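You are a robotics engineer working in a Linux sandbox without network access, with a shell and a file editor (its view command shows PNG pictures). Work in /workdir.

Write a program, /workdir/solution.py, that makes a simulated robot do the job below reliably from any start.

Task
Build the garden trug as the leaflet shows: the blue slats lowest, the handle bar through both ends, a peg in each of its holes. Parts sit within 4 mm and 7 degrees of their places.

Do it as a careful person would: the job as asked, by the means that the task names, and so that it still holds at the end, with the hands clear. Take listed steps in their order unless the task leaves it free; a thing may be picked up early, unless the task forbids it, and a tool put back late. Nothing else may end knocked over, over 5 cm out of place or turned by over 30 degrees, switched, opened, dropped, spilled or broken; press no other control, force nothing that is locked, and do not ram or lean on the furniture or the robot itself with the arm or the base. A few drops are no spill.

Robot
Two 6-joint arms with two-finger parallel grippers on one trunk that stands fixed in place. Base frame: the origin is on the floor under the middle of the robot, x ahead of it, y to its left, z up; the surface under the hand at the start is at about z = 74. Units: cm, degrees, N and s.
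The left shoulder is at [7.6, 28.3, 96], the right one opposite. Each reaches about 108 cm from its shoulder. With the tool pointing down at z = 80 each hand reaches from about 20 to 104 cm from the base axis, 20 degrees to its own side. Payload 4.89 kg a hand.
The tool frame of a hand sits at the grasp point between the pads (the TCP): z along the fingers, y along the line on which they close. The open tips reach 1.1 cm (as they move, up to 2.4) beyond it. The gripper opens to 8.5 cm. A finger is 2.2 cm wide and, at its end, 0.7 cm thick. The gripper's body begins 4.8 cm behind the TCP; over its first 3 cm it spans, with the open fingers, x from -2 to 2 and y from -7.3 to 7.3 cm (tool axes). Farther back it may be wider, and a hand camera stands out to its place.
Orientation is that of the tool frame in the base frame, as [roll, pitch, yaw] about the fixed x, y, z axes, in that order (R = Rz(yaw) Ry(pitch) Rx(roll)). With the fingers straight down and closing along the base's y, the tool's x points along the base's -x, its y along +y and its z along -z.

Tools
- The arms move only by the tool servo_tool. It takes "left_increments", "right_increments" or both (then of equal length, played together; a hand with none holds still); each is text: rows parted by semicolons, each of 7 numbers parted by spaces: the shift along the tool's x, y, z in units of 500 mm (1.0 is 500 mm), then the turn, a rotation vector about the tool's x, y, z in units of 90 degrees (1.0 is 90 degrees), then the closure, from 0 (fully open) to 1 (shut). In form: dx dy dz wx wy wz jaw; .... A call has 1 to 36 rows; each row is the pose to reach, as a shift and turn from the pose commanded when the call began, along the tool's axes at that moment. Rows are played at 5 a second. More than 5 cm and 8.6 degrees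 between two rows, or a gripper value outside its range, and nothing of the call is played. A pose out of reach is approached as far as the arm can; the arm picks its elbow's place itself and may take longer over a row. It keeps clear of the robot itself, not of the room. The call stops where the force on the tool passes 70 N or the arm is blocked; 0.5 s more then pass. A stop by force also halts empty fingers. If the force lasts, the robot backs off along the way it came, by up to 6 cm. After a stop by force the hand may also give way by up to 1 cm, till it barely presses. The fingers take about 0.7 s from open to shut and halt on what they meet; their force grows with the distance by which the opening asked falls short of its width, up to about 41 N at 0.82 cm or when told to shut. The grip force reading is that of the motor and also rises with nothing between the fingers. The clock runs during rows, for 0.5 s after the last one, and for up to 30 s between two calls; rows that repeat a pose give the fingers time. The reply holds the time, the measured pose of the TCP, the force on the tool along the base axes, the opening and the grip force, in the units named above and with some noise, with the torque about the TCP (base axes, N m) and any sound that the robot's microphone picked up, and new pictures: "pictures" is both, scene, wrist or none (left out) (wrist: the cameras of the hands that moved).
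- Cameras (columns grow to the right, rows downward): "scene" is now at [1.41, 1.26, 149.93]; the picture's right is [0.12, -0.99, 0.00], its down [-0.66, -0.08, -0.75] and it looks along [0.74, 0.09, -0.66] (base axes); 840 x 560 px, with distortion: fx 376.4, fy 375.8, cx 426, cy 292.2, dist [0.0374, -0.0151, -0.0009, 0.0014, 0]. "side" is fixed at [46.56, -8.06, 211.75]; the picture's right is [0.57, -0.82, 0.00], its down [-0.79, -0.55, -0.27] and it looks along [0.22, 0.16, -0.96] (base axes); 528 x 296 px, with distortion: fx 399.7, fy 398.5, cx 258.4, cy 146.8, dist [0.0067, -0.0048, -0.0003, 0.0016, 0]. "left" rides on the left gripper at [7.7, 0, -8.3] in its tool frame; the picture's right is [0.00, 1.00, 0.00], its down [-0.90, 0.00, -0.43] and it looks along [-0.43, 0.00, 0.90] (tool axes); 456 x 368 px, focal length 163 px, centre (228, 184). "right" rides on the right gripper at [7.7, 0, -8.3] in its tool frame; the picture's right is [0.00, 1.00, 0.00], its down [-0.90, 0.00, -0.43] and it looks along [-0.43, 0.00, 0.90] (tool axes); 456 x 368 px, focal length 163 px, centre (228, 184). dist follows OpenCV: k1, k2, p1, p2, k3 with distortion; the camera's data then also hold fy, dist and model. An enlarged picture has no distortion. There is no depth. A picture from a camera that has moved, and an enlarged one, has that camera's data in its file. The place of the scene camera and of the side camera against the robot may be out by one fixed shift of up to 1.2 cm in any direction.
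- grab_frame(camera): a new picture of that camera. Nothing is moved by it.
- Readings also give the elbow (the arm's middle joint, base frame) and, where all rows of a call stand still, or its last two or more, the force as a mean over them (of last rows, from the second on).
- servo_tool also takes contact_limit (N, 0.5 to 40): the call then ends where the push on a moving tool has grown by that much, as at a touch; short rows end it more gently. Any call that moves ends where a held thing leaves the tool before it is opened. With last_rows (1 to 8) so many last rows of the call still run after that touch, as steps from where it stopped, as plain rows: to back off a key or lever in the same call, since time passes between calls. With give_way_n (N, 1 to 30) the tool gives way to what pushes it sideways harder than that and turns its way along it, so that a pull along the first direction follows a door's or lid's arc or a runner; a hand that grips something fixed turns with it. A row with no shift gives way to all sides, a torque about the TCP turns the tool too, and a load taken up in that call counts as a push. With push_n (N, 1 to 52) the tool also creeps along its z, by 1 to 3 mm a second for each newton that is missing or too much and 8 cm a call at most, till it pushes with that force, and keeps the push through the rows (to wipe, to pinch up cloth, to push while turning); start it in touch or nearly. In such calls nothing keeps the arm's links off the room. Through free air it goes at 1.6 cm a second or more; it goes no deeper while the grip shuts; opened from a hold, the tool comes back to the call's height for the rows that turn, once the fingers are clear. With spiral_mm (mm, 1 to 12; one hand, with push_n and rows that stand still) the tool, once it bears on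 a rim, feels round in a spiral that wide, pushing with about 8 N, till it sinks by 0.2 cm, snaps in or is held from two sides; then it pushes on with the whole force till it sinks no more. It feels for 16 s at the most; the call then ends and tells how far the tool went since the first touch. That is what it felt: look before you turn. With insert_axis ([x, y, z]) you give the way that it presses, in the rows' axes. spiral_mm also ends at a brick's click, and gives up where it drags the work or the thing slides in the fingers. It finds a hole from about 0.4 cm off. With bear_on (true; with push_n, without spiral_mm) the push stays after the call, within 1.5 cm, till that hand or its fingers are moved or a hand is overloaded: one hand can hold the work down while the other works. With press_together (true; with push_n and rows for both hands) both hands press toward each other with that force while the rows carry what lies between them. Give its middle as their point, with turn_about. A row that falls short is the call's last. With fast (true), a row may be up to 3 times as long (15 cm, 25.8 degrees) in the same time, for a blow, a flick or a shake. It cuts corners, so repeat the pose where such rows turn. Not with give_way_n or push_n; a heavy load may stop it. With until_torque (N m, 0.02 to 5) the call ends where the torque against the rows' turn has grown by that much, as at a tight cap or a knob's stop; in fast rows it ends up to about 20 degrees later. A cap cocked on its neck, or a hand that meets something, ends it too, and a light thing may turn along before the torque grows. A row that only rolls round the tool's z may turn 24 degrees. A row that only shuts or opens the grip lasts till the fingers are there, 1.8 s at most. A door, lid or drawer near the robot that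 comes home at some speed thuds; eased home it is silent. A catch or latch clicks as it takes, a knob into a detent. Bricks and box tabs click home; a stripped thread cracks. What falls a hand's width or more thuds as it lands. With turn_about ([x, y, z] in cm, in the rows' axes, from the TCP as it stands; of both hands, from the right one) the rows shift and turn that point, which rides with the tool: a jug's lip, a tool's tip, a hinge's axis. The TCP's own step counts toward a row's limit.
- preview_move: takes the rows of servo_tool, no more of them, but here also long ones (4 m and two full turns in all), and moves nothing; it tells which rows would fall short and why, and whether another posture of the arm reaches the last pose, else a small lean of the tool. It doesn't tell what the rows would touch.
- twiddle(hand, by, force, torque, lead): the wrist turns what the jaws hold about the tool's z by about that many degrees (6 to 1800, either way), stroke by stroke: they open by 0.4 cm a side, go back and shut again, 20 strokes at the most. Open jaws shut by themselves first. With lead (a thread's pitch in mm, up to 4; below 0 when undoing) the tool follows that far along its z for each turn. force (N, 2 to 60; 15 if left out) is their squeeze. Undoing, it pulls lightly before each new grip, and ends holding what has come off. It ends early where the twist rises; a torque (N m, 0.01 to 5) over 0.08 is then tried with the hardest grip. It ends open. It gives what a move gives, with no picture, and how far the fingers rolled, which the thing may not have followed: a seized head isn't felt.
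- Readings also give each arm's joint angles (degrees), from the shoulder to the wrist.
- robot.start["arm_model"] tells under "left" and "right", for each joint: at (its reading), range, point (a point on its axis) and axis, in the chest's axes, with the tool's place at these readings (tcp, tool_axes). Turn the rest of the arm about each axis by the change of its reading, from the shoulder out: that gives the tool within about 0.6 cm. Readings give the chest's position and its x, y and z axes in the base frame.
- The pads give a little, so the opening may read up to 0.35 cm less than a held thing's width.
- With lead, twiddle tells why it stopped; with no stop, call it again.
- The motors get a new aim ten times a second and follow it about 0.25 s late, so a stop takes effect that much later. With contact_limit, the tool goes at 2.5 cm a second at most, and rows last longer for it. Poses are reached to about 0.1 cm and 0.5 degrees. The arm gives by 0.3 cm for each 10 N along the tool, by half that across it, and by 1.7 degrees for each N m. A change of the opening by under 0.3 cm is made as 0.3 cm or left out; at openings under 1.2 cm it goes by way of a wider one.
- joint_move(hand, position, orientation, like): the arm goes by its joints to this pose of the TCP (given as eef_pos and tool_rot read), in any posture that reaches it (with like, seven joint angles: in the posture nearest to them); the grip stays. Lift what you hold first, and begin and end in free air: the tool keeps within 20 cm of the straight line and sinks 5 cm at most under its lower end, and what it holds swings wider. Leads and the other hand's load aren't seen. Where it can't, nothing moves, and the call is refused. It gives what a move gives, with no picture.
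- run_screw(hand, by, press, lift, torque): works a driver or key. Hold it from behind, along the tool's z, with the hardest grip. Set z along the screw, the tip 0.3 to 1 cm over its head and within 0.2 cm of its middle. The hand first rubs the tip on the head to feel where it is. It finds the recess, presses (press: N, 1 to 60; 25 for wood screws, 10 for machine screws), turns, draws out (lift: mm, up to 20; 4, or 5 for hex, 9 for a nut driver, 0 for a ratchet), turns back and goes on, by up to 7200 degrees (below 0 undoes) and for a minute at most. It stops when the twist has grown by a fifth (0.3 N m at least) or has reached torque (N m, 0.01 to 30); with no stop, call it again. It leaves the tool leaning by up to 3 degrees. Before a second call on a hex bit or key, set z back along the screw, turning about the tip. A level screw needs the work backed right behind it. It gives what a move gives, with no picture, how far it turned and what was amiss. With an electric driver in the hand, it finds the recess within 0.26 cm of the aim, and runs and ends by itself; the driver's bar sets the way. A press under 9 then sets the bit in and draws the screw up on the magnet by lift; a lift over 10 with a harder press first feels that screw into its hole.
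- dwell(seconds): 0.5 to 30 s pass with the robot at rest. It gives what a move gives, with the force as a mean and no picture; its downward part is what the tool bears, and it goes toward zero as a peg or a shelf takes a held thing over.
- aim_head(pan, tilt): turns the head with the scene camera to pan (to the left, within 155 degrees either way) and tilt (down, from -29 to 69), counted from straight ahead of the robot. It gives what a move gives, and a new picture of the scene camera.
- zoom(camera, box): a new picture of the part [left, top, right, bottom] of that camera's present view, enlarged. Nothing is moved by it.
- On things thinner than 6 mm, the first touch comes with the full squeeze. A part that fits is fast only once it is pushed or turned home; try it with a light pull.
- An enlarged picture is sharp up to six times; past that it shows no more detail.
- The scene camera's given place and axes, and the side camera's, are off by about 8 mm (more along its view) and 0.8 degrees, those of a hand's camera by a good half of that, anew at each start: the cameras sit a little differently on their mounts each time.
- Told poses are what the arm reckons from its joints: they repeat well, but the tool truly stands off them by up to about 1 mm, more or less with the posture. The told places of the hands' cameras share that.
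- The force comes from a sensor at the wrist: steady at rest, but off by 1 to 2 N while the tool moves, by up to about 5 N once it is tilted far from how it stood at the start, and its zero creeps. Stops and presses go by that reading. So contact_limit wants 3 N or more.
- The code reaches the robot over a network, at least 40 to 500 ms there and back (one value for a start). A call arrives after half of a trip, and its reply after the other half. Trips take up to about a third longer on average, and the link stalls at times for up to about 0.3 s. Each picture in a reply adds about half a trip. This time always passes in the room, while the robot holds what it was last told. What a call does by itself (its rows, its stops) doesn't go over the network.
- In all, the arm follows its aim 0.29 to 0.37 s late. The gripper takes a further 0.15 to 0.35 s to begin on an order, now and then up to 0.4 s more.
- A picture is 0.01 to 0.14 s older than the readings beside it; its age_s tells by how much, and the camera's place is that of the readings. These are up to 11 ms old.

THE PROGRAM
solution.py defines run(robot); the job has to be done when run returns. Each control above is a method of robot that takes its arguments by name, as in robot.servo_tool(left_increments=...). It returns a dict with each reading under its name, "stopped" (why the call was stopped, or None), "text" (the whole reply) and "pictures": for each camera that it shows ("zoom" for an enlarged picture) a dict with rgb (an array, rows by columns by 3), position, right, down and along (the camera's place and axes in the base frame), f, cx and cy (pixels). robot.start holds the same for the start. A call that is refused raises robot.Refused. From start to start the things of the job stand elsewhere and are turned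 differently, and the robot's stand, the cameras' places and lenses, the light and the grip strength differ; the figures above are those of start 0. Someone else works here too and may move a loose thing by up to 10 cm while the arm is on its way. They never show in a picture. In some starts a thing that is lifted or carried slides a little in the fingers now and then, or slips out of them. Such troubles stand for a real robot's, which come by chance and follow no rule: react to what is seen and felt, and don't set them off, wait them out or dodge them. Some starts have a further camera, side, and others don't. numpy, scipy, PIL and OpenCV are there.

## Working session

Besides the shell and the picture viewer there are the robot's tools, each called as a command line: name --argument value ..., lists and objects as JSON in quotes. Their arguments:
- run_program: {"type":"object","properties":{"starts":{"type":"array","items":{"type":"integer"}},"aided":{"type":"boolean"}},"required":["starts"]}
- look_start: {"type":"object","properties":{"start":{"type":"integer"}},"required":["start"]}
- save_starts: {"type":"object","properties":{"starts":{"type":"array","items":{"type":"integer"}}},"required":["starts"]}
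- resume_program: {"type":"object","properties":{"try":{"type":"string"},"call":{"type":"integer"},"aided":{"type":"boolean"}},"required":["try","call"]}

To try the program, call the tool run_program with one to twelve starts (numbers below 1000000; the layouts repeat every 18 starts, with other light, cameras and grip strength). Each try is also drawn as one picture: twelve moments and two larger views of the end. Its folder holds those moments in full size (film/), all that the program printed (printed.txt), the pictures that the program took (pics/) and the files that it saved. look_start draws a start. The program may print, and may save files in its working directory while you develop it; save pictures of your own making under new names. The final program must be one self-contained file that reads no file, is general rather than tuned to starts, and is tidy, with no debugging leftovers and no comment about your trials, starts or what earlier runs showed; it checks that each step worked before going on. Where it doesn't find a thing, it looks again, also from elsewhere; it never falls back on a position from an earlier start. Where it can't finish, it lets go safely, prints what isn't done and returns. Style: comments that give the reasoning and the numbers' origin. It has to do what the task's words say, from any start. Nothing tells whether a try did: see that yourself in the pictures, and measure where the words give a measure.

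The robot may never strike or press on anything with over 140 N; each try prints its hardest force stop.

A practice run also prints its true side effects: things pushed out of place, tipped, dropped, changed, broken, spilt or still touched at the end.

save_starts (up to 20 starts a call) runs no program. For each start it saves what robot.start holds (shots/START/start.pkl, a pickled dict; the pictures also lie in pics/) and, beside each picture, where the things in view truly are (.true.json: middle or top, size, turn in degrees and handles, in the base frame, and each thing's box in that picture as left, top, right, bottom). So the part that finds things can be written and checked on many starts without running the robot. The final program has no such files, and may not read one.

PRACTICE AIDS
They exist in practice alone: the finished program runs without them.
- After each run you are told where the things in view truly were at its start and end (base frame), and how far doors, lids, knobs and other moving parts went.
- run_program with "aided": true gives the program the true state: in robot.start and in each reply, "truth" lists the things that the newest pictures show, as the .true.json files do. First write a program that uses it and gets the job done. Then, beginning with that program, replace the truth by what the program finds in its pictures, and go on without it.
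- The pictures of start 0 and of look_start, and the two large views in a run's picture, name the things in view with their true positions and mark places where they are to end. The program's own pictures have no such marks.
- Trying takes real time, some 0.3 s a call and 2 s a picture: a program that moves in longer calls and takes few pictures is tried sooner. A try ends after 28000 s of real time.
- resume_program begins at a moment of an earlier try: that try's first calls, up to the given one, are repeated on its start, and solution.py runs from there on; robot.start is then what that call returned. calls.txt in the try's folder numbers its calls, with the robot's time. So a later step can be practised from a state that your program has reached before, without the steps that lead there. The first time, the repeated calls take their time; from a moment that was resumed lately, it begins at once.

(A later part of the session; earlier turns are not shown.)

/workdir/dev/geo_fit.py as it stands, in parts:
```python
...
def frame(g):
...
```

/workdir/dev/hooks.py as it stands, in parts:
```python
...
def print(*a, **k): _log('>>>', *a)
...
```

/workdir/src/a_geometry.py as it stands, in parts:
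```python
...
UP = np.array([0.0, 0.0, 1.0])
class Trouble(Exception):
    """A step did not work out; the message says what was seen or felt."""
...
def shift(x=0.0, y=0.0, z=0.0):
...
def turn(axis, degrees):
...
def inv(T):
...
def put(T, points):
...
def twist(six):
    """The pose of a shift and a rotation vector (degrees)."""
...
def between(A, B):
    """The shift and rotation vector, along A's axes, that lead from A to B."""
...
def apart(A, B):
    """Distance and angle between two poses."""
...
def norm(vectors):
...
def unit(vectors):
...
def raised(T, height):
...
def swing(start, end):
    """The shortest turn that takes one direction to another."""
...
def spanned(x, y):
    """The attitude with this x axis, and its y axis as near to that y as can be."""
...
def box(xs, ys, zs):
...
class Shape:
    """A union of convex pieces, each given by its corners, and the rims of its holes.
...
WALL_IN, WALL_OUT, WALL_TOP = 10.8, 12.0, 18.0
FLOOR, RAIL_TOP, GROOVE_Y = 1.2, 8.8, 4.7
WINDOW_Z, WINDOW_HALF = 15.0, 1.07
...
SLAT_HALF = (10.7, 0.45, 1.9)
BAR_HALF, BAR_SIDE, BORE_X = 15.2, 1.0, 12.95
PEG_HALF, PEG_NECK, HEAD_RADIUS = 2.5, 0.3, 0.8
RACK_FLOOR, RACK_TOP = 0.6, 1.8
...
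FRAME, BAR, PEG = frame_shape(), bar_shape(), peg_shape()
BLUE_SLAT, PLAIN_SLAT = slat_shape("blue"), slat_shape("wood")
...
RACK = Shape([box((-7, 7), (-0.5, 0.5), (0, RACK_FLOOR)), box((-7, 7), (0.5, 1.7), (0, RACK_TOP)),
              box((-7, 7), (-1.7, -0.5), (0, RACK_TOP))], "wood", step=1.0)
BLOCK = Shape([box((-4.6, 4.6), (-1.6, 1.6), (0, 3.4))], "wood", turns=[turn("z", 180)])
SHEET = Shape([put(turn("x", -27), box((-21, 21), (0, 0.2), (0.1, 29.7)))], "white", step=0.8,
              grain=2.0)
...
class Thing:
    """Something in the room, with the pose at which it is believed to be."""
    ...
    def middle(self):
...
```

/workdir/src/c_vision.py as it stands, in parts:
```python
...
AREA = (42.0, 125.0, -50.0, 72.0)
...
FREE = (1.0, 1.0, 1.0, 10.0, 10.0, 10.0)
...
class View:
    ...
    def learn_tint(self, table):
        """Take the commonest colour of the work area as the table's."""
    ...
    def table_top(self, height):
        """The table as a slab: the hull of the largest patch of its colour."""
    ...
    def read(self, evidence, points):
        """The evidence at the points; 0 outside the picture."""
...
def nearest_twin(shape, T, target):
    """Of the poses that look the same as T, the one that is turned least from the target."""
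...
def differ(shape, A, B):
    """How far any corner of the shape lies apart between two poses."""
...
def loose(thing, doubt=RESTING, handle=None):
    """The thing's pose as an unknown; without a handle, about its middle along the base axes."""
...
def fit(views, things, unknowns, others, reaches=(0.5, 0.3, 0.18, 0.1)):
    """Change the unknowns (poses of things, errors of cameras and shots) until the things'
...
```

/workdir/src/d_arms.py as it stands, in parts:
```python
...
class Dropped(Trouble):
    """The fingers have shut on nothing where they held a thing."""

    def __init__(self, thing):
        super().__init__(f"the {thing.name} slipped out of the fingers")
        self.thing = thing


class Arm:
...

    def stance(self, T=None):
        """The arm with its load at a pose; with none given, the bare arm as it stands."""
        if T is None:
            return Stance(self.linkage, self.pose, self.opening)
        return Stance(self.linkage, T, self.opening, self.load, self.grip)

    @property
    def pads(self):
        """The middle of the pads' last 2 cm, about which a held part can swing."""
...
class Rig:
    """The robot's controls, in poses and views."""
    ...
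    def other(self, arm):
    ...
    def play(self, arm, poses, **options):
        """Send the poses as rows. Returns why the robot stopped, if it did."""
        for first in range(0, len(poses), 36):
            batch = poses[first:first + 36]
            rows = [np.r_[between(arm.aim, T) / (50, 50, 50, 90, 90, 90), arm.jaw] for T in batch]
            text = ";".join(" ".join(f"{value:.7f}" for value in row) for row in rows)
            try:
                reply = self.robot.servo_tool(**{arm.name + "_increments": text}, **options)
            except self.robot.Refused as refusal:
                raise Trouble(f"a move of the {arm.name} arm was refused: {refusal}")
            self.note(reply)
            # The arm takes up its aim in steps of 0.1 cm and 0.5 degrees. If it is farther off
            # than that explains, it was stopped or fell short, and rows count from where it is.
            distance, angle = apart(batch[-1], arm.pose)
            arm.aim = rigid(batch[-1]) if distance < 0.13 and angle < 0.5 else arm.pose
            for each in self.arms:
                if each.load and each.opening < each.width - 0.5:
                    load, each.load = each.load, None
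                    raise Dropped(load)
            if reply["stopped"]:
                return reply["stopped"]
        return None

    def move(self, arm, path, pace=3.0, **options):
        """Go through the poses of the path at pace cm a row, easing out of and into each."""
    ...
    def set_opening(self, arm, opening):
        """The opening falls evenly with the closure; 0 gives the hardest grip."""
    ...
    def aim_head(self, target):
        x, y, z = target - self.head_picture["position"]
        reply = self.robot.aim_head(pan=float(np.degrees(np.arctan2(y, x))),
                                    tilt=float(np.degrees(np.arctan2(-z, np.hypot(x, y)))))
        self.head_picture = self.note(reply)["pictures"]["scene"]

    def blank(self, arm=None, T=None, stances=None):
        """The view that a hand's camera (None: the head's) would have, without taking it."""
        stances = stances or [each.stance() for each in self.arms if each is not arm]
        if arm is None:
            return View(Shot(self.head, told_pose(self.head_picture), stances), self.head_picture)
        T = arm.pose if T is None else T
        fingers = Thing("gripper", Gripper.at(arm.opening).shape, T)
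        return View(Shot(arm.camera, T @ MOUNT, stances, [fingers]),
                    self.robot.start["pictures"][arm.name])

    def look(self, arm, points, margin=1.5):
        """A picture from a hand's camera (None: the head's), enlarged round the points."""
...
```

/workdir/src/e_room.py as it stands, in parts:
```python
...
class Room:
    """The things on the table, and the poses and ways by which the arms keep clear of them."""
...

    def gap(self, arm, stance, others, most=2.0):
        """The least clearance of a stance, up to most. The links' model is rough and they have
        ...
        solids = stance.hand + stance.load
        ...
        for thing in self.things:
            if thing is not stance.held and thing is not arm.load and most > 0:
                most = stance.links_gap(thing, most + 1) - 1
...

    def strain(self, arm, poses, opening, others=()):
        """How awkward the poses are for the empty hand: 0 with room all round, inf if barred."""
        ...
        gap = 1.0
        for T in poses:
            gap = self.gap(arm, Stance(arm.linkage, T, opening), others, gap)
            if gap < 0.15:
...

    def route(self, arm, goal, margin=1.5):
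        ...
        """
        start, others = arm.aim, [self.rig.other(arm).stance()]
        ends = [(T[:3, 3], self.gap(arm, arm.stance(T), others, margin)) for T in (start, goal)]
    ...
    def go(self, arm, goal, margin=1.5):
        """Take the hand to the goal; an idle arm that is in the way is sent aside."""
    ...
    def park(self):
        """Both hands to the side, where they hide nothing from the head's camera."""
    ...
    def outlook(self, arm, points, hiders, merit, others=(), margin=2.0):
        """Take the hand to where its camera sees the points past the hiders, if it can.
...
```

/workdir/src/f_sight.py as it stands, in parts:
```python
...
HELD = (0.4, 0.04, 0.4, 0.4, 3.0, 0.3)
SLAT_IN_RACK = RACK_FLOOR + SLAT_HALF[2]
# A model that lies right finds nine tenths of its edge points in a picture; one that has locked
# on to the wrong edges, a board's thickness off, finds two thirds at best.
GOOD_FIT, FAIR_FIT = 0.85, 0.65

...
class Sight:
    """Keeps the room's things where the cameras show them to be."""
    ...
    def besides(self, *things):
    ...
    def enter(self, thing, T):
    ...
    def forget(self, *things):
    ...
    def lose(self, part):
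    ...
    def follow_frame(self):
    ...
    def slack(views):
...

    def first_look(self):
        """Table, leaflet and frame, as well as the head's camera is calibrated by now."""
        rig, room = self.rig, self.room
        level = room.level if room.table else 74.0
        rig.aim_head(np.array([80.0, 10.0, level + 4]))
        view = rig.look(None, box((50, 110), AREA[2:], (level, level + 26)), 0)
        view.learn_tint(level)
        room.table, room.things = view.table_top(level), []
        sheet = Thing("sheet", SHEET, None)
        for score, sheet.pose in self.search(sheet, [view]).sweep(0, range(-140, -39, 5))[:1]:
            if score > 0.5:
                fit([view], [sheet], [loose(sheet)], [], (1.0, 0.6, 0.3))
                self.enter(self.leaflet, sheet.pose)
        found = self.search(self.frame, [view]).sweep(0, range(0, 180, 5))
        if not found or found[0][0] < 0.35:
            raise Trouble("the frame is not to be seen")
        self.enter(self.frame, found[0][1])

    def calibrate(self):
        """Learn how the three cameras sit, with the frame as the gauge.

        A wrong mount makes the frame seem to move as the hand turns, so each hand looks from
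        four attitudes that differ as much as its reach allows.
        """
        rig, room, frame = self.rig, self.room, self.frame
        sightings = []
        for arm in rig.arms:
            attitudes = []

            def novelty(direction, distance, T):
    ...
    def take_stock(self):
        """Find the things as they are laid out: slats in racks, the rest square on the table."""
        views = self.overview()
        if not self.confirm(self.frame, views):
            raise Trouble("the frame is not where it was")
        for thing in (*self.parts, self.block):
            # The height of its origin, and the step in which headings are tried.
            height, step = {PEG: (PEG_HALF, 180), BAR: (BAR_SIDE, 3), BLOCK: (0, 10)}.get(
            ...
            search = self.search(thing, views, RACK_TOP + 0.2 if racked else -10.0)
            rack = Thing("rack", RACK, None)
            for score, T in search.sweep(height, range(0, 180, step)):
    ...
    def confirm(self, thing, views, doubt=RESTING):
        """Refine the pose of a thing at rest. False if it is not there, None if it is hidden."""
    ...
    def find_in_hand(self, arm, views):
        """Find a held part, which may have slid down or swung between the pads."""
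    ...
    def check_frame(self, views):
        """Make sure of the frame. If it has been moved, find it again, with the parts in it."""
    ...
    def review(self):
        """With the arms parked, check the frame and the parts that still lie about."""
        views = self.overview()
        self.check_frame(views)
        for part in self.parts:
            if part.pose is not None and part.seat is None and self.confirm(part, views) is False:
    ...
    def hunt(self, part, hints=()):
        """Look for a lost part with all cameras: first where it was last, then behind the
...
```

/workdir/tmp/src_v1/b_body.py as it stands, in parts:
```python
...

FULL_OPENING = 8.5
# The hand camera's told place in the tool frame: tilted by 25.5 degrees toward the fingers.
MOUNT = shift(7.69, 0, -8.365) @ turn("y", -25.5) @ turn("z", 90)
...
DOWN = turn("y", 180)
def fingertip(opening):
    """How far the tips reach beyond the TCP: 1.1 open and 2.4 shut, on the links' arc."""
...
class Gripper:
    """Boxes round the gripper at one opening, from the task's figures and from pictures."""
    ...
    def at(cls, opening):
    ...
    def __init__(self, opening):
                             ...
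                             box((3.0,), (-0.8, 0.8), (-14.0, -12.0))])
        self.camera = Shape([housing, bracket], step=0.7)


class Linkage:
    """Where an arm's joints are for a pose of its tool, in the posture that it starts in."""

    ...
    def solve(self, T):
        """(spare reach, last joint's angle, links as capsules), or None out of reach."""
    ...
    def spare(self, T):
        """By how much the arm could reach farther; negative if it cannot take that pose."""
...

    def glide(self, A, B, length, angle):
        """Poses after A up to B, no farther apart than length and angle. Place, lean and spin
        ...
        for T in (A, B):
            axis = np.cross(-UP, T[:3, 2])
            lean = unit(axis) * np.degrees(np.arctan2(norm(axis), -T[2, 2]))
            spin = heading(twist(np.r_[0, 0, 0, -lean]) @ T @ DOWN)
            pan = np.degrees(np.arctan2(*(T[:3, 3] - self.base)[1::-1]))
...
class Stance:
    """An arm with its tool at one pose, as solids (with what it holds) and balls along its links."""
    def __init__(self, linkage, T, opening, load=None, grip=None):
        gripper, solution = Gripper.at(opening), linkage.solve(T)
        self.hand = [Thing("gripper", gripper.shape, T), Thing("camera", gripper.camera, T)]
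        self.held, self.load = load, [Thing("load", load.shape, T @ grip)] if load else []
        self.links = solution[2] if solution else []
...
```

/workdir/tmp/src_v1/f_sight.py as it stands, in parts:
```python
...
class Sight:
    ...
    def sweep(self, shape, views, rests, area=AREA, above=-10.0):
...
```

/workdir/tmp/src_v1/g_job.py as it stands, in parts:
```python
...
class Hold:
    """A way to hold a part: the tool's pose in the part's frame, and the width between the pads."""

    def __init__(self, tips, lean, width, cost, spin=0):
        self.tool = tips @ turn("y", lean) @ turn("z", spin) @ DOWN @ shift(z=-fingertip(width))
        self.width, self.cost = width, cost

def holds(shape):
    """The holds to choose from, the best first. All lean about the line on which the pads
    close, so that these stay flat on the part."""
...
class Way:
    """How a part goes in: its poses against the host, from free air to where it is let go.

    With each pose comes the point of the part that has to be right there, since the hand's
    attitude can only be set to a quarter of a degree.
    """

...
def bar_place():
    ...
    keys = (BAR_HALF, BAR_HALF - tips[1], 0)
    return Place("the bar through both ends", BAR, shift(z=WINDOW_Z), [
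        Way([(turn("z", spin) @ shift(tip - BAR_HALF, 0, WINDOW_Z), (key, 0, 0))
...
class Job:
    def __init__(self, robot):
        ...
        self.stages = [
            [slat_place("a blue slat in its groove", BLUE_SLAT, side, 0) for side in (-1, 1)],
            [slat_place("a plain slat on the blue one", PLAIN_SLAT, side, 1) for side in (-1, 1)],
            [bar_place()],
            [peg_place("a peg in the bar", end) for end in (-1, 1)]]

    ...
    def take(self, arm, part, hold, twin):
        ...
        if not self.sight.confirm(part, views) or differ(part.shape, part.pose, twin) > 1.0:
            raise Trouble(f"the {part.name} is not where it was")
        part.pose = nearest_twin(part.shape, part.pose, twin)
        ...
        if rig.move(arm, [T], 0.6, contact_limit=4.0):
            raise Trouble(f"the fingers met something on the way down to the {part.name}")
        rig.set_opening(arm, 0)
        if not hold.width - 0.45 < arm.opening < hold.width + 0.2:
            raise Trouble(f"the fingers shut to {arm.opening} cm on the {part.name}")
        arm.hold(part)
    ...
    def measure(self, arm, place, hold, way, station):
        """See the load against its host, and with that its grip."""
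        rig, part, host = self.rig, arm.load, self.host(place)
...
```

```bash
cd /workdir && python3 - <<'E'
def sub(path, old, new):
    s=open(path).read(); assert s.count(old)==1,(path,old,s.count(old)); open(path,'w').write(s.replace(old,new))
f='src/f_sight.py'
s=open(f).read()
i=s.index("    def first_look(self):");j=s.index("    def calibrate(self):")
s=s[:i]+'''    def first_look(self):
        """Find everything that the head's camera shows, and calibrate the cameras on the way."""
        self.forget(self.frame, self.block, *self.parts)
        found = self.search(self.frame, [self.scan()]).sweep(0, range(0, 180, 5))
        if not found or found[0][0] < 0.35:
            raise Trouble("the frame is not to be seen")
        self.enter(self.frame, found[0][1])
        self.calibrate()
        self.scan()
        self.enter(self.frame, self.frame.pose)
        self.take_stock()

    def scan(self):
        """Start afresh with the table and the leaflet. Returns the view that shows them."""
        rig, room = self.rig, self.room
        level = room.level if room.table else TABLE_LEVEL
        rig.aim_head(np.array([80.0, 10.0, level + 4]))
        view = rig.look(None, box((50, 110), AREA[2:], (level, level + 26)), 0)
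        view.learn_tint(level)
        room.table, room.things = view.table_top(level), []
        sheet = Thing("sheet", SHEET, None)
        found = self.search(sheet, [view]).sweep(0, range(-140, -39, 5))
        if found and found[0][0] > 0.5:
            sheet.pose = found[0][1]
            fit([view], [sheet], [loose(sheet)], [], (1.0, 0.6, 0.3))
            self.enter(self.leaflet, sheet.pose)
        return view

'''+s[j:]
i=s.index("        for thing in (*self.parts, self.block):\n            # The height");j=s.index("            rack = Thing(\"rack\", RACK, None)")
s=s[:i]+'''        # The height of a thing's origin, and the step in which headings are tried.
        layouts = {PEG: (PEG_HALF, 180), BAR: (BAR_SIDE, 3), BLOCK: (0, 10)}
        for thing in (*self.parts, self.block):
            racked = thing.shape not in layouts
            height, step = (SLAT_IN_RACK, 4) if racked else layouts[thing.shape]
            search = self.search(thing, views, RACK_TOP + 0.2 if racked else -10.0)
'''+s[j:]
s=s.replace("SLAT_IN_RACK = RACK_FLOOR + SLAT_HALF[2]\n","SLAT_IN_RACK = RACK_FLOOR + SLAT_HALF[2]\n# The table's height as the task gives it; the calibration measures it.\nTABLE_LEVEL = 74.0\n")
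s=s.replace('''        if not self.confirm(self.frame, views):
            raise Trouble("the frame is not where it was")
        # The height''','''        self.check_frame(views)
        # The height''')
open(f,'w').write(s)
E
cat > src/g_plan.py <<'E'


# --------------------------------------------------------------------------------------------
# Grips, and the ways of the parts into their places
# --------------------------------------------------------------------------------------------

# The open fingers clear a part by this much on each side when they take it and let it go.
TAKING, LEAVING = 0.9, 0.55
# The hand looks at a part from this far above its hold.
HOVER = 5.0


class Hold:
    """A way to hold a part: the tool's pose in the part's frame, and the width between the pads.

    use tells how far it gets the part: "fit" into its place, "pass" only to the other hand,
    "shift" only to another spot on the table. A roomy hold leaves space for the other hand.
    """

    def __init__(self, tool, width, cost=0.0, use="fit", roomy=False):
        self.tool, self.width, self.cost, self.use, self.roomy = tool, width, cost, use, roomy


def pinch(corner, lean, width, spin=0):
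    """The tool's pose with the fingertips' lower corner level with that frame's origin. It leans
    about the line on which the pads close, so that these stay flat on the part."""
    tips = corner @ shift(z=FINGER_HALF * abs(np.sin(np.radians(lean))))
    return tips @ turn("y", lean) @ turn("z", spin) @ DOWN @ shift(z=-fingertip(width))


@functools.cache
def holds(shape):
    """The holds to choose from, the best first."""
    found, sideways = [], turn("x", 90)
    if shape is BAR:
        # The bar's last 3.2 cm stay outside the frame, so it is held 1.3 from its end. The tips
        # stay 3 mm above the table.
        width = 2 * BAR_SIDE
        found += [Hold(pinch(shift(1.3 - BAR_HALF, 0, -0.7), -lean, width, spin), width,
                       abs(lean - 15) / 15, roomy=True) for lean in (8, 15, 25) for spin in (0, 180)]
        found += [Hold(pinch(roll @ shift(along, 0, -0.7), lean, width), width,
                       abs(along) / 8 + abs(lean) / 12, "pass", True)
                  for roll in (np.eye(4), sideways) for along in (0, -6, 6, -12, 12)
                  for lean in (0, -20, 20)]
    elif shape is PEG:
        # A peg's head ends 1.5 mm from the wall, so the fingers take it off their middle. With
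        # the steep leans the tips end 2 mm above the table when the peg lies on its side.
        width = 2 * HEAD_RADIUS
        sides = [(lean, side) for lean in (0, -15, 15, -30, 30) for side in (0, -0.5, 0.5)]
        sides += [(sign * lean, sign * (FINGER_HALF * np.cos(np.radians(lean)) - 0.6))
                  for lean in (45, 55, 70, 90) for sign in (-1, 1)]
        found += [Hold(pinch(shift(side, 0, PEG_NECK + 0.45), lean, width), width,
                       abs(lean) / 20 + abs(side), "fit" if abs(lean) < 60 else "shift")
                  for lean, side in sides]
    else:
        # By its faces, the tips reach 2.3 cm down a slat: 3 mm short of the rack's rails. One
        # that lies flat is taken by its edges, with the tips 2 mm above the table.
        _, thick, wide = SLAT_HALF
        found += [Hold(pinch(shift(along, 0, wide - 2.3), lean, 2 * thick), 2 * thick,
                       abs(along) / 4 + abs(lean) / 12, roomy=abs(along) > 5)
                  for along in range(-8, 9, 2) for lean in range(-30, 31, 10)]
        found += [Hold(pinch(sideways @ shift(along, 0, 0.2 - thick), lean, 2 * wide), 2 * wide,
                       abs(along) / 8 + abs(lean) / 8, "pass", abs(along) > 5)
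                  for along in (0, -3.5, 3.5, -7, 7, -9.3, 9.3) for lean in (0, -12, 12, -24, 24)]
    return sorted(found, key=lambda hold: hold.cost)


def rough_holds(part, level):
    """Holds from straight above for a slat or bar that leans on something, by whatever edges
    stick out. They are good enough to lay it down square elsewhere."""
    length = part.pose[:3, 0]
    if part.shape is PEG or abs(length[2]) > 0.7:
        return []
    above = shift(*part.middle) @ spanned(length, np.cross(UP, length))
    section = put(inv(above), part.corners)
    width, found = np.ptp(section[:, 1]), []
    for along in np.linspace(1.4 - part.shape.half[0], part.shape.half[0] - 1.4, 7):
        depth = min(-section[:, 2].min(), 2.0, put(above, (along, 0, 0))[2] - level - 0.25)
        found += [Hold(inv(part.pose) @ pinch(above @ shift(along, 0, -depth), 0, width, spin),
                       width, 1 + abs(along) / 8, "shift") for spin in (0, 180)]
    return found


def twins(shape, T):
    """The poses that look the same as T. A peg may be turned any way about its axis."""
    if shape is PEG:
        T = nearest_twin(PEG, T, turn("y", -90) if abs(T[2, 2]) < 0.9 else np.eye(4))
        return [T @ turn("z", spin) for spin in range(0, 360, 15)]
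    return [T @ twin for twin in shape.turns]


def backed(T, distance):
    """The tool drawn back from a hold: upward, as far as the plane of its pads allows."""
    closing = T[:3, 1]
    return shift(*distance * unit(UP - closing * closing[2] - abs(closing[2]) * T[:3, 2])) @ T


class Way:
    """How a part goes in: its poses against the host, from free air to where it is let go.

    With each pose comes the point of the part that has to be right there, since the hand's
    attitude can only be set to a quarter of a degree. The mouth is where it gets narrow.
    """

    def __init__(self, poses, keys, mouth, cost=0.0, begun=False):
        self.poses, self.keys, self.mouth, self.cost, self.begun = poses, keys, mouth, cost, begun

    def rest_from(self, T):
        """What is left of the way for a part at T, from 1 cm back; None if it is not on it."""
        first = self.poses[0]
        direction = unit(self.poses[-1][:3, 3] - first[:3, 3])
        marks = [(P[:3, 3] - first[:3, 3]) @ direction for P in self.poses]
        gone = (T[:3, 3] - first[:3, 3]) @ direction
        distance, angle = apart(shift(*gone * direction) @ first, T)
        if not 1.5 < gone < marks[-1] + 1.5 or distance > 3 or angle > 25:
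            return None
        here, ahead = shift(*(gone - 1) * direction) @ first, np.searchsorted(marks[:-1], gone - 1)
        return Way([here, *self.poses[ahead:]], [put(inv(here), self.mouth), *self.keys[ahead:]],
                   self.mouth, self.cost, True)


class Place:
    """A place in the trug: the shape that belongs there, its pose against the host, its ways in."""

    def __init__(self, name, shape, host, seat, ways):
        self.name, self.shape, self.host, self.seat, self.ways = name, shape, host, seat, ways
        self.part = None

    @property
    def pose(self):
        return self.host.pose @ self.seat

    def open_ways(self, T):
        """The ways for a part at T: if it is part way in, only the rest of that one."""
        local = inv(self.host.pose) @ T
        begun = [rest for way in self.ways if (rest := way.rest_from(local))]
        return sorted(begun, key=lambda way: apart(way.poses[0], local)[1])[:1] or self.ways


def slat_place(name, shape, frame, side, row):
    groove, half = shift(y=side * GROOVE_Y), SLAT_HALF[2]
    bottom = FLOOR + 2 * row * half
    # Above the grooves the sloping walls end at z = 13.9; the rails end at RAIL_TOP.
    return Place(name, shape, frame, raised(groove, bottom + half), [
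        Way([raised(groove, z + half) @ turn("z", spin) for z in (14.6, RAIL_TOP + 0.7, bottom + 0.08)],
            [(0, 0, -half)] * 3, (0, side * GROOVE_Y, RAIL_TOP)) for spin in (0, 180)])


def bar_place(frame):
    # The tip halts 1 cm before each wall. Once the bar is in the first window, the point at the
    # frame's middle is kept right, which shares an error of its direction between the two.
    tips = (-WALL_OUT - 1, WALL_IN - 1, BAR_HALF)
    return Place("the bar through both ends", BAR, frame, shift(z=WINDOW_Z), [
        Way([side @ shift(tip - BAR_HALF, 0, WINDOW_Z) for tip in tips],
            [(BAR_HALF, 0, 0), (BAR_HALF - tips[1], 0, 0), (0, 0, 0)],
            put(side, (-WALL_OUT, 0, WINDOW_Z))) for side in (np.eye(4), turn("z", 180))])


def peg_place(bar, end):
    # The tip halts 2.7 and 0.6 cm above the bar, and 5 mm down the bore, just before the head
    # passes the wall's top. Where the fingers have no room beside the wall, they let the peg go
    # with its shank half in, and it sinks home.
    seat, shank = shift(end * BORE_X, 0, BAR_SIDE - PEG_NECK), PEG_HALF + PEG_NECK
    return Place("a peg in the bar", PEG, bar, seat, [
        Way([raised(seat, z) @ turn("z", spin) for z in (shank + 2.7, shank + 0.6, shank - 0.5, last)],
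            [(0, 0, -PEG_HALF)] * 4, (end * BORE_X, 0, BAR_SIDE), cost)
        for last, cost in ((0.15, 0.0), (1.3, 2.0)) for spin in range(0, 360, 15)])


# --------------------------------------------------------------------------------------------
# Planning
# --------------------------------------------------------------------------------------------

# What it costs, in the terms of holds and strains, to pass a part on or to set it down first.
PASSING, SHIFTING = 9.0, 18.0


def cheapest(options):
    return min(options, key=lambda option: option[0], default=(np.inf, None))


class Planner:
    """Chooses how a part gets to one place, with the room as it is now."""

    def __init__(self, room, place):
        self.room, self.rig, self.place, self.ways_in = room, room.rig, place, {}

    def way_in(self, arm, hold, ways=None):
        """The easiest (strain, way) into the place with that hold."""
        if ways is None:
            if (arm, hold) not in self.ways_in:
                self.ways_in[arm, hold] = self.way_in(arm, hold, self.place.ways)
            return self.ways_in[arm, hold]
        best = (np.inf, None)
        for way in ways if hold.use == "fit" else ():
            if way.cost < best[0]:
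                poses = [self.place.host.pose @ station @ hold.tool for station in way.poses]
                strain = self.room.strain(arm, [poses[-1], backed(poses[-1], 2), backed(poses[-1], 4),
                                                *poses[:-1]], hold.width + 2 * LEAVING)
                if strain < np.inf:
                    best = cheapest([best, (strain + way.cost + arm.linkage.twisting(poses[0]), way)])
        return best

    def pick_up(self, part):
        """The easiest (cost, arm, hold, pose of the part as the hold counts it, way in).

        Without a way in, the part has to be passed to the other hand or set down first.
        """
        best = (np.inf,)
        choices = [(hold, twins(part.shape, part.pose)) for hold in holds(part.shape)]
        choices += [(hold, [part.pose]) for hold in rough_holds(part, self.room.level)]
        for (hold, poses), arm in itertools.product(choices, self.rig.arms):
            cost = hold.cost + norm(part.middle - arm.linkage.base) / 60
            for twin in poses:
                T = twin @ hold.tool
                least = cost + {"fit": 0.0, "pass": PASSING, "shift": SHIFTING}[hold.use]
                # A lying peg has to be between pads that close level.
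                if least >= best[0] or T[2, 2] > -0.5 or part.shape is PEG and abs(T[2, 1]) > 0.2:
                    continue
                strain = self.room.strain(arm, [T, backed(T, HOVER / 2), backed(T, HOVER)],
                                          hold.width + 2 * TAKING)
                if least + strain >= best[0]:
                    continue
                ways = self.place.open_ways(twin)
                more, way = self.way_in(arm, hold, ways if ways[0].begun else None)
                if way is None:
                    more = PASSING if hold.roomy and self.takers(self.rig.other(arm)) else SHIFTING
                total = cost + strain + arm.linkage.twisting(T) + more
                best = cheapest([best, (total, arm, hold, twin, way)])
        return best

    def takers(self, arm, most=1):
        """The first few holds with which the arm can bring a part into the place."""
        fitting = (hold for hold in holds(self.place.shape) if self.way_in(arm, hold)[1])
        return list(itertools.islice(fitting, most))

    def spots(self, part, heights):
        """Points over the table before the robot, the nearest to the part first. They keep the
        part's length from the table's edge, and lie where both arms reach well."""
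        points = box(range(54, 80, 5), range(-20, 36, 7), (self.room.level - 1,))
        table = self.room.table
        points = points[[table.distance(point + box((-6, 6), (-20, 20), (0,))).max() < 0
                         for point in points]]
        points = (points[:, None] + np.outer(np.add(heights, 1), UP)).reshape(-1, 3)
        return points[np.argsort(norm(points - part.middle) / 3 + norm(points - (62, 5, 70)))]

    def meeting(self, giver):
        """(pose of the load, hold of the other hand) to pass it on, or None. The hands meet in
        a V, low over the table."""
        room, part, taker = self.room, giver.load, self.rig.other(giver)
        own = inv(giver.grip)
        for hold, twin in itertools.product(self.takers(taker, 25), part.shape.turns):
            tool, opening = twin @ hold.tool, hold.width + 2 * TAKING
            hands = Gripper.at(giver.opening).solids(own), Gripper.at(opening).solids(tool)
            if (tool[:3, 2] @ own[:3, 2] < -0.3
                    or min(a.gap(b, 4.0) for a, b in itertools.product(*hands)) < 3.0):
                continue
            level = swing(unit(tool[:3, 2] + own[:3, 2]), -UP)
            for spot, yaw in itertools.product(self.spots(part, (9, 15, 23)), range(0, 360, 30)):
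                P = shift(*spot) @ turn("z", yaw) @ level
                poses = [P @ tool, backed(P @ tool, HOVER)]
                if min(giver.linkage.spare(P @ own), *map(taker.linkage.spare, poses)) < 3:
                    continue
                stance, leaving = giver.stance(P @ own), backed(P @ own, HOVER)
                if (room.gap(giver, stance, ()) >= 1.5
                        and room.strain(taker, poses, opening, [giver.bare(P @ own)], part) < 2
                        and room.strain(giver, [leaving], giver.opening,
                                        [Stance(taker.linkage, poses[0], opening)], part) < 2):
                    return P @ twin, hold
        return None

    def resting_pose(self, arm):
        """Where to set the load down: square on the table, with room all round. A slat or bar
        runs across before the robot; a lying peg points its tip away from it."""
        part, room = arm.load, self.room
        axis = arm.grip[:3, 2 if part.shape is PEG else 0]
        # The lean of the tool in which the part's axis is level or, for a peg, upright.
        lean = np.degrees(np.arctan2(axis[2], axis[0]))
        step = 90 if part.shape is PEG else 180
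        level = DOWN @ turn("y", (lean + step / 2) % step - step / 2)
        if part.shape is PEG and abs((level[:3, :3] @ axis)[2]) > 0.5 and abs(axis[0]) > 0.6:
            level = DOWN @ turn("y", (lean + 90) % 180 - 90)
        direction = level[:3, :3] @ axis
        wanted = (180,) if part.shape is PEG else (90, -90)
        yaws = [yaw + off - np.degrees(np.arctan2(direction[1], direction[0]))
                for off in (0, -25, 25, -50, 50, 90, -90) for yaw in wanted]
        lowest = min(put(level @ arm.grip, part.shape.corners)[:, 2].min(),
                     put(level, Gripper.at(arm.opening).shape.corners)[:, 2].min() - 0.1)
        for margin, yaw in itertools.product((4.0, 2.0, 1.0), yaws):
            for spot in self.spots(part, (0.1,)):
                T = turn("z", yaw) @ level
                T[:3, 3] = (*(spot - put(T, arm.grip[:3, 3]))[:2], spot[2] - lowest)
                there = Thing(part.name, part.shape, T @ arm.grip)
                if (all(there.gap(thing, margin) >= margin for thing in room.things if thing is not part)
                        and room.strain(arm, [T, raised(T, HOVER)], arm.opening + 2 * LEAVING,
                                        without=part) < 3):
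                    return T
        return None
E
cat > src/h_job.py <<'E'


# --------------------------------------------------------------------------------------------
# The job
# --------------------------------------------------------------------------------------------

# So many mishaps are put right before the job is given up.
PATIENCE = 14


class Job:
    def __init__(self, robot):
        self.rig = Rig(robot)
        self.room = Room(self.rig)
        self.sight = Sight(self.rig, self.room)
        self.frame = frame = self.sight.frame
        self.bar = next(part for part in self.sight.parts if part.shape is BAR)
        self.stages = [
            [slat_place("a blue slat in its groove", BLUE_SLAT, frame, side, 0) for side in (-1, 1)],
            [slat_place("a plain slat on a blue one", PLAIN_SLAT, frame, side, 1) for side in (-1, 1)],
            [bar_place(frame)],
            [peg_place(self.bar, end) for end in (-1, 1)]]
        self.ready, self.target, self.use = False, None, None

    # ---- taking and giving

    def approach(self, arm, T, hold):
        self.rig.set_opening(arm, hold.width + 2 * TAKING)
        self.room.go(arm, backed(T, HOVER))

    def close_on(self, arm, part, hold):
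        """From above the part, go down and grip it; if that fails, come back up empty."""
        rig, T = self.rig, part.pose @ hold.tool
        rig.move(arm, [backed(T, HOVER - 1)], 1.0)
        if rig.move(arm, [T], 0.6, contact_limit=4.0) and apart(arm.pose, T)[0] > 0.3:
            fault = f"the fingers met something on the way down to the {part.name}"
        else:
            rig.set_opening(arm, 0)
            # The pads give by up to 0.35 cm. In a rough hold the part may turn as they close.
            least = 0.5 if hold.use == "shift" else hold.width - 0.45
            if least < arm.opening < hold.width + 0.3:
                arm.hold(part)
                self.use = hold.use
                return
            fault = f"the fingers shut to {arm.opening} cm on the {part.name}"
        self.let_go(arm, hold.width + 2 * TAKING)
        raise Trouble(fault)

    def let_go(self, arm, opening=None):
        arm.load = None
        self.rig.set_opening(arm, opening or arm.opening + 2 * LEAVING + 0.05)
        self.rig.move(arm, [backed(arm.aim, 4)], 1.0)

    def take(self, arm, part, hold, twin, lift):
        rig, sight = self.rig, self.sight
        part.pose = twin
        self.approach(arm, twin @ hold.tool, hold)
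        if not sight.check_frame([rig.look(None, self.frame.corners, 4.0)]):
            raise Trouble("the frame has been moved")
        views = [rig.look(arm, part.corners), rig.look(None, part.corners, 4.0)]
        try:
            if not sight.confirm(part, views, part.doubt) or differ(part.shape, part.pose, twin) > 1:
                raise Trouble(f"the {part.name} is not where it was")
            part.pose = nearest_twin(part.shape, part.pose, twin)
            self.close_on(arm, part, hold)
        except Trouble:
            sight.lose(part)
            raise
        if lift:
            rig.move(arm, [raised(arm.aim, HOVER)], 1.0)

    def pass_on(self, giver, there, hold):
        """Give the load, at that pose, into the other hand."""
        rig, part, taker = self.rig, giver.load, self.rig.other(giver)
        part.pose = nearest_twin(part.shape, part.pose, part.pose)
        self.room.go(giver, there @ inv(giver.grip))
        self.approach(taker, part.pose @ hold.tool, hold)
        self.sight.find_in_hand(giver, [rig.look(camera, part.corners) for camera in (taker, giver, None)])
        self.close_on(taker, part, hold)
        self.let_go(giver)

    def set_down(self, arm, T):
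        part = arm.load
        self.room.go(arm, raised(T, 3))
        self.rig.move(arm, [T], 0.4, contact_limit=3.0)
        self.let_go(arm)
        self.sight.lose(part)

    # ---- putting in

    def watch(self, arm, place, hold, way, before=()):
        """Post the other hand where its camera sees the part go in, across the head's gaze and
        clear of the arm, also at the poses that it takes before."""
        host, part = place.host.pose, Thing("part", place.shape, None)
        poses = [host @ station @ hold.tool for station in (*way.poses[1::-1], *way.poses[2:])]
        stances = [Stance(arm.linkage, T, hold.width + 2 * LEAVING, part, inv(hold.tool))
                   for T in (*poses, backed(poses[-1], 4), *before)]
        points = put(host @ way.poses[1], place.shape.probes[::7])
        gaze = unit(points.mean(0) - self.rig.head_picture["position"])
        self.room.outlook(self.rig.other(arm), points, self.sight.besides(arm.load),
                          lambda direction, distance, T: norm(np.cross(direction, gaze)) - distance / 40,
                          stances)

    def views_of(self, arm, place, part):
        """The part and its place, from all three cameras."""
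        in_bar = place.host is self.bar
        points = np.vstack([part.corners, put(place.pose, part.shape.corners) if in_bar
                            else self.frame.corners])
        return [self.rig.look(camera, points, 3.5 if in_bar else 1.0)
                for camera in (arm, None, self.rig.other(arm))]

    def measure(self, arm, place):
        """See the load against its host, and with that its grip."""
        sight, part, host = self.sight, arm.load, place.host
        views = self.views_of(arm, place, part)
        sight.find_in_hand(arm, views)
        things = list(dict.fromkeys((part, self.frame, host)))
        before = [thing.pose for thing in things]
        unknowns = [loose(part, HELD, arm.pads), loose(self.frame), *sight.slack(views)]
        if host is self.bar:
            # The bar can slide in the windows, but has little other play.
            unknowns.append(loose(host, (0.3, 0.05, 0.04, 0.5, 0.15, 0.15), host.pose))
        if min(fit(views, things, unknowns, self.room.things).values()) < FAIR_FIT:
            for thing, T in zip(things, before):
                thing.pose = T
            raise Trouble(f"the {part.name} and its place do not show as they should")
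        if host is self.bar:
            host.seat = inv(self.frame.pose) @ host.pose
        sight.follow_frame()
        arm.hold(part)

    def guide(self, arm, goal, key, pace=0.6):
        """Bring the load to the goal pose, with its key point exact. Stops at a push of 4 N."""
        load = arm.load
        error = Rotation.from_matrix(goal[:3, :3] @ load.pose[:3, :3].T).as_rotvec(degrees=True)
        if abs(error).max() > 0.3:
            pivot = shift(*put(load.pose, key))
            self.rig.move(arm, [pivot @ twist(np.r_[0, 0, 0, error]) @ inv(pivot) @ arm.aim], 0.5)
        # Whole steps of the arm's 1 mm lattice are carried out as they are asked.
        step = np.round(put(goal, key) - put(load.pose, key), 1)
        if step.any() and self.rig.move(arm, [shift(*step) @ arm.aim], pace, contact_limit=4.0):
            if norm(put(goal, key) - put(load.pose, key)) > 0.25:
                raise Trouble(f"the {load.name} met something on its way in")

    def align(self, arm, place, station, key):
        """Measure and correct until the load stands at the station."""
        for _ in range(4):
            self.measure(arm, place)
            goal = place.host.pose @ station
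            settled = differ(place.shape, arm.load.pose, goal) < 0.25
            self.guide(arm, goal, key)
            if settled:
                return
        raise Trouble(f"the {arm.load.name} does not come in line with its place")

    def insert(self, arm, place, way):
        part, host = arm.load, place.host
        if not way.begun:
            self.room.go(arm, host.pose @ way.poses[0] @ inv(arm.grip))
        for step, (station, key) in enumerate(zip(way.poses, way.keys)):
            if step:
                self.guide(arm, host.pose @ station, key, 0.5)
            # The bar is checked in its seat, too: the pegs need both its holes outside.
            if station is not way.poses[-1] or part is self.bar:
                self.align(arm, place, station, key)
            if host is self.bar and put(station, (0, 0, -PEG_HALF))[2] < BAR_SIDE - 0.3:
                # With its tip in the bore, the peg draws the bar to the middle, where its head
                # clears the wall.
                host.seat = shift(-host.seat[0, 3]) @ host.seat
                self.sight.follow_frame()
                self.guide(arm, host.pose @ station, key, 0.3)
        self.let_go(arm)
        part.pose, part.doubt = nearest_twin(part.shape, place.pose, part.pose), FREE
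        if not (self.sight.confirm(part, self.views_of(arm, place, part), FREE)
                and self.note_seat(part, place)):
            self.sight.lose(part)
            raise Trouble(f"the {part.name} does not sit in its place")

    def note_seat(self, part, place):
        """Count the place as done if the part sits there, well within the task's 4 mm and 7°."""
        T = nearest_twin(part.shape, part.pose, place.pose)
        distance, angle = apart(T, place.pose)
        if distance < 0.3 and angle < 5:
            part.pose, part.seat, place.part = T, inv(self.frame.pose) @ T, part
        return place.part is part

    def deliver(self, arm, place):
        """Get the load on from where it is: in, to the other hand, or else back on the table."""
        planner, part = Planner(self.room, place), arm.load
        hold = Hold(inv(arm.grip), arm.opening, use=self.use)
        ways = place.open_ways(part.pose)
        way = ways[0] if ways[0].begun and self.use == "fit" else planner.way_in(arm, hold)[1]
        if way:
            self.watch(arm, place, hold, way)
            self.insert(arm, place, way)
        elif self.use != "shift" and part.shape is not PEG and (meeting := planner.meeting(arm)):
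            self.pass_on(arm, *meeting)
        elif (T := planner.resting_pose(arm)) is not None:
            self.set_down(arm, T)
        else:
            raise Trouble(f"there is nowhere to put the {part.name}")

    # ---- the order of the work

    def open_places(self):
        """The places still open in the first stage that is not done, the farthest first."""
        for stage in self.stages:
            if places := [place for place in stage if place.part is None]:
                return sorted(places, key=lambda place: -place.pose[0, 3])
        return []

    def fit_next(self, places):
        """Find the parts for these places, and bring one of them as far as one hand can."""
        sight = self.sight
        self.room.park()
        sight.review()
        parts = [part for part in sight.parts if part.shape is places[0].shape and part.seat is None]
        for part in sight.parts:
            # A part that lies unseen might be knocked over, so none stays lost for long.
            if part.pose is None and (part in parts or part.clue is not None or not self.target):
                sight.hunt(part, [place.pose for place in places if part in parts])
        parts = [part for part in parts if part.pose is not None]
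        if not parts:
            raise Trouble(f"there is nothing to be seen that makes {places[0].name}")
        if any(self.note_seat(part, place) for part in parts for place in places):
            return
        # A part that is half in comes first.
        begun = [(part, place) for part in parts for place in places
                 if any(place.open_ways(T)[0].begun for T in twins(part.shape, part.pose))]
        parts, self.target = (begun[0][:1], begun[0][1]) if begun else (parts, places[0])
        planner = Planner(self.room, self.target)
        plan = cheapest([(*planner.pick_up(part), part) for part in parts])
        if plan[0] == np.inf:
            sight.lose(parts[0])
            raise Trouble(f"no hand can get at the {parts[0].name}")
        _, arm, hold, twin, way, part = plan
        if way:
            self.watch(arm, self.target, hold, way, [backed(twin @ hold.tool, d) for d in (0, HOVER)])
        self.take(arm, part, hold, twin, lift=not (way and way.begun))
        if way:
            self.insert(arm, self.target, way)

    def advance(self):
        """Do the next piece of work. Returns False once there is none."""
        if not self.ready:
            self.room.park()
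            self.sight.first_look()
            self.ready = True
        places = self.open_places()
        loaded = [arm for arm in self.rig.arms if arm.load]
        if loaded:
            self.sight.check_frame([self.rig.look(None, self.frame.corners, 4.0)])
            self.deliver(loaded[0], self.target)
        elif places:
            self.fit_next(places)
        return bool(places)

    def build(self):
        troubles = 0
        for _ in range(7 + 3 * PATIENCE):
            try:
                if troubles > PATIENCE or not self.advance():
                    break
            except Trouble as trouble:
                print(trouble)
                troubles += 1
                if isinstance(trouble, Dropped):
                    self.sight.lose(trouble.thing)
                    self.rig.move(trouble.arm, [backed(trouble.arm.aim, 3)], 1.0)
        self.room.park()
        for stage in self.stages:
            for place in stage:
                if place.part is None:
                    print("Not done:", place.name)


def run(robot):
    Job(robot).build()
E
rm src/g_job.py
python3 - <<'E'
def sub(path, old, new):
    s=open(path).read(); assert s.count(old)==1,(path,old,s.count(old)); open(path,'w').write(s.replace(old,new))
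b,d,e='/workdir/src/b_body.py','/workdir/src/d_arms.py','/workdir/src/e_room.py'
sub(b,"FULL_OPENING = 8.5\n","FULL_OPENING, FINGER_HALF = 8.5, 1.1\n")
sub(b,'''        self.camera = Shape([housing, bracket], step=0.7)
''','''        self.camera = Shape([housing, bracket], step=0.7)

    def solids(self, T):
        return [Thing("gripper", self.shape, T), Thing("camera", self.camera, T)]
''')
sub(b,'''        gripper, solution = Gripper.at(opening), linkage.solve(T)
        self.hand = [Thing("gripper", gripper.shape, T), Thing("camera", gripper.camera, T)]
''','''        self.hand, solution = Gripper.at(opening).solids(T), linkage.solve(T)
''')
sub(b,'''    def glide(self, A, B''','''    def twisting(self, T):
        """How far the last joint is from the middle of its range: about 1 at its end."""
        return abs(self.solve(T)[1]) / 150

    def glide(self, A, B''')
sub(b,'''            axis = np.cross(-UP, T[:3, 2])
            lean = unit(axis) * np.degrees(np.arctan2(norm(axis), -T[2, 2]))
''','''            lean = between(np.eye(4), swing(-UP, T[:3, 2]))[3:]
''')
sub(d,'''    def __init__(self, thing):
        super().__init__(f"the {thing.name} slipped out of the fingers")
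        self.thing = thing
''','''    def __init__(self, arm, thing):
        super().__init__(f"the {thing.name} slipped out of the {arm.name} hand")
        self.arm, self.thing = arm, thing
''')
sub(d,"raise Dropped(load)","raise Dropped(each, load)")
sub(d,'''    def stance(self, T=None):
        """The arm with its load at a pose; with none given, the bare arm as it stands."""
        if T is None:
            return Stance(self.linkage, self.pose, self.opening)
        return Stance(self.linkage, T, self.opening, self.load, self.grip)
''','''    def stance(self, T):
        return Stance(self.linkage, T, self.opening, self.load, self.grip)

    def bare(self, T=None):
        """The arm without its load, which counts among the things of the room."""
        return Stance(self.linkage, self.pose if T is None else T, self.opening)
''')
sub(d,"[each.stance() for each","[each.bare() for each")
s=open(e).read().replace("self.rig.other(arm).stance()","self.rig.other(arm).bare()");open(e,'w').write(s)
sub(e,"def gap(self, arm, stance, others, most=2.0):","def gap(self, arm, stance, others, most=2.0, without=None):")
sub(e,"if thing is not stance.held and thing is not arm.load and most > 0:","if thing not in (arm.load, without) and most > 0:")
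sub(e,"def strain(self, arm, poses, opening, others=()):","def strain(self, arm, poses, opening, others=(), without=None):")
sub(e,"opening), others, gap)","opening), others, gap, without)")
sub(b,"self.held, self.load = load, [Thing(\"load\", load.shape, T @ grip)] if load else []","self.load = [Thing(\"load\", load.shape, T @ grip)] if load else []")
E
```

```text
(no output)
```

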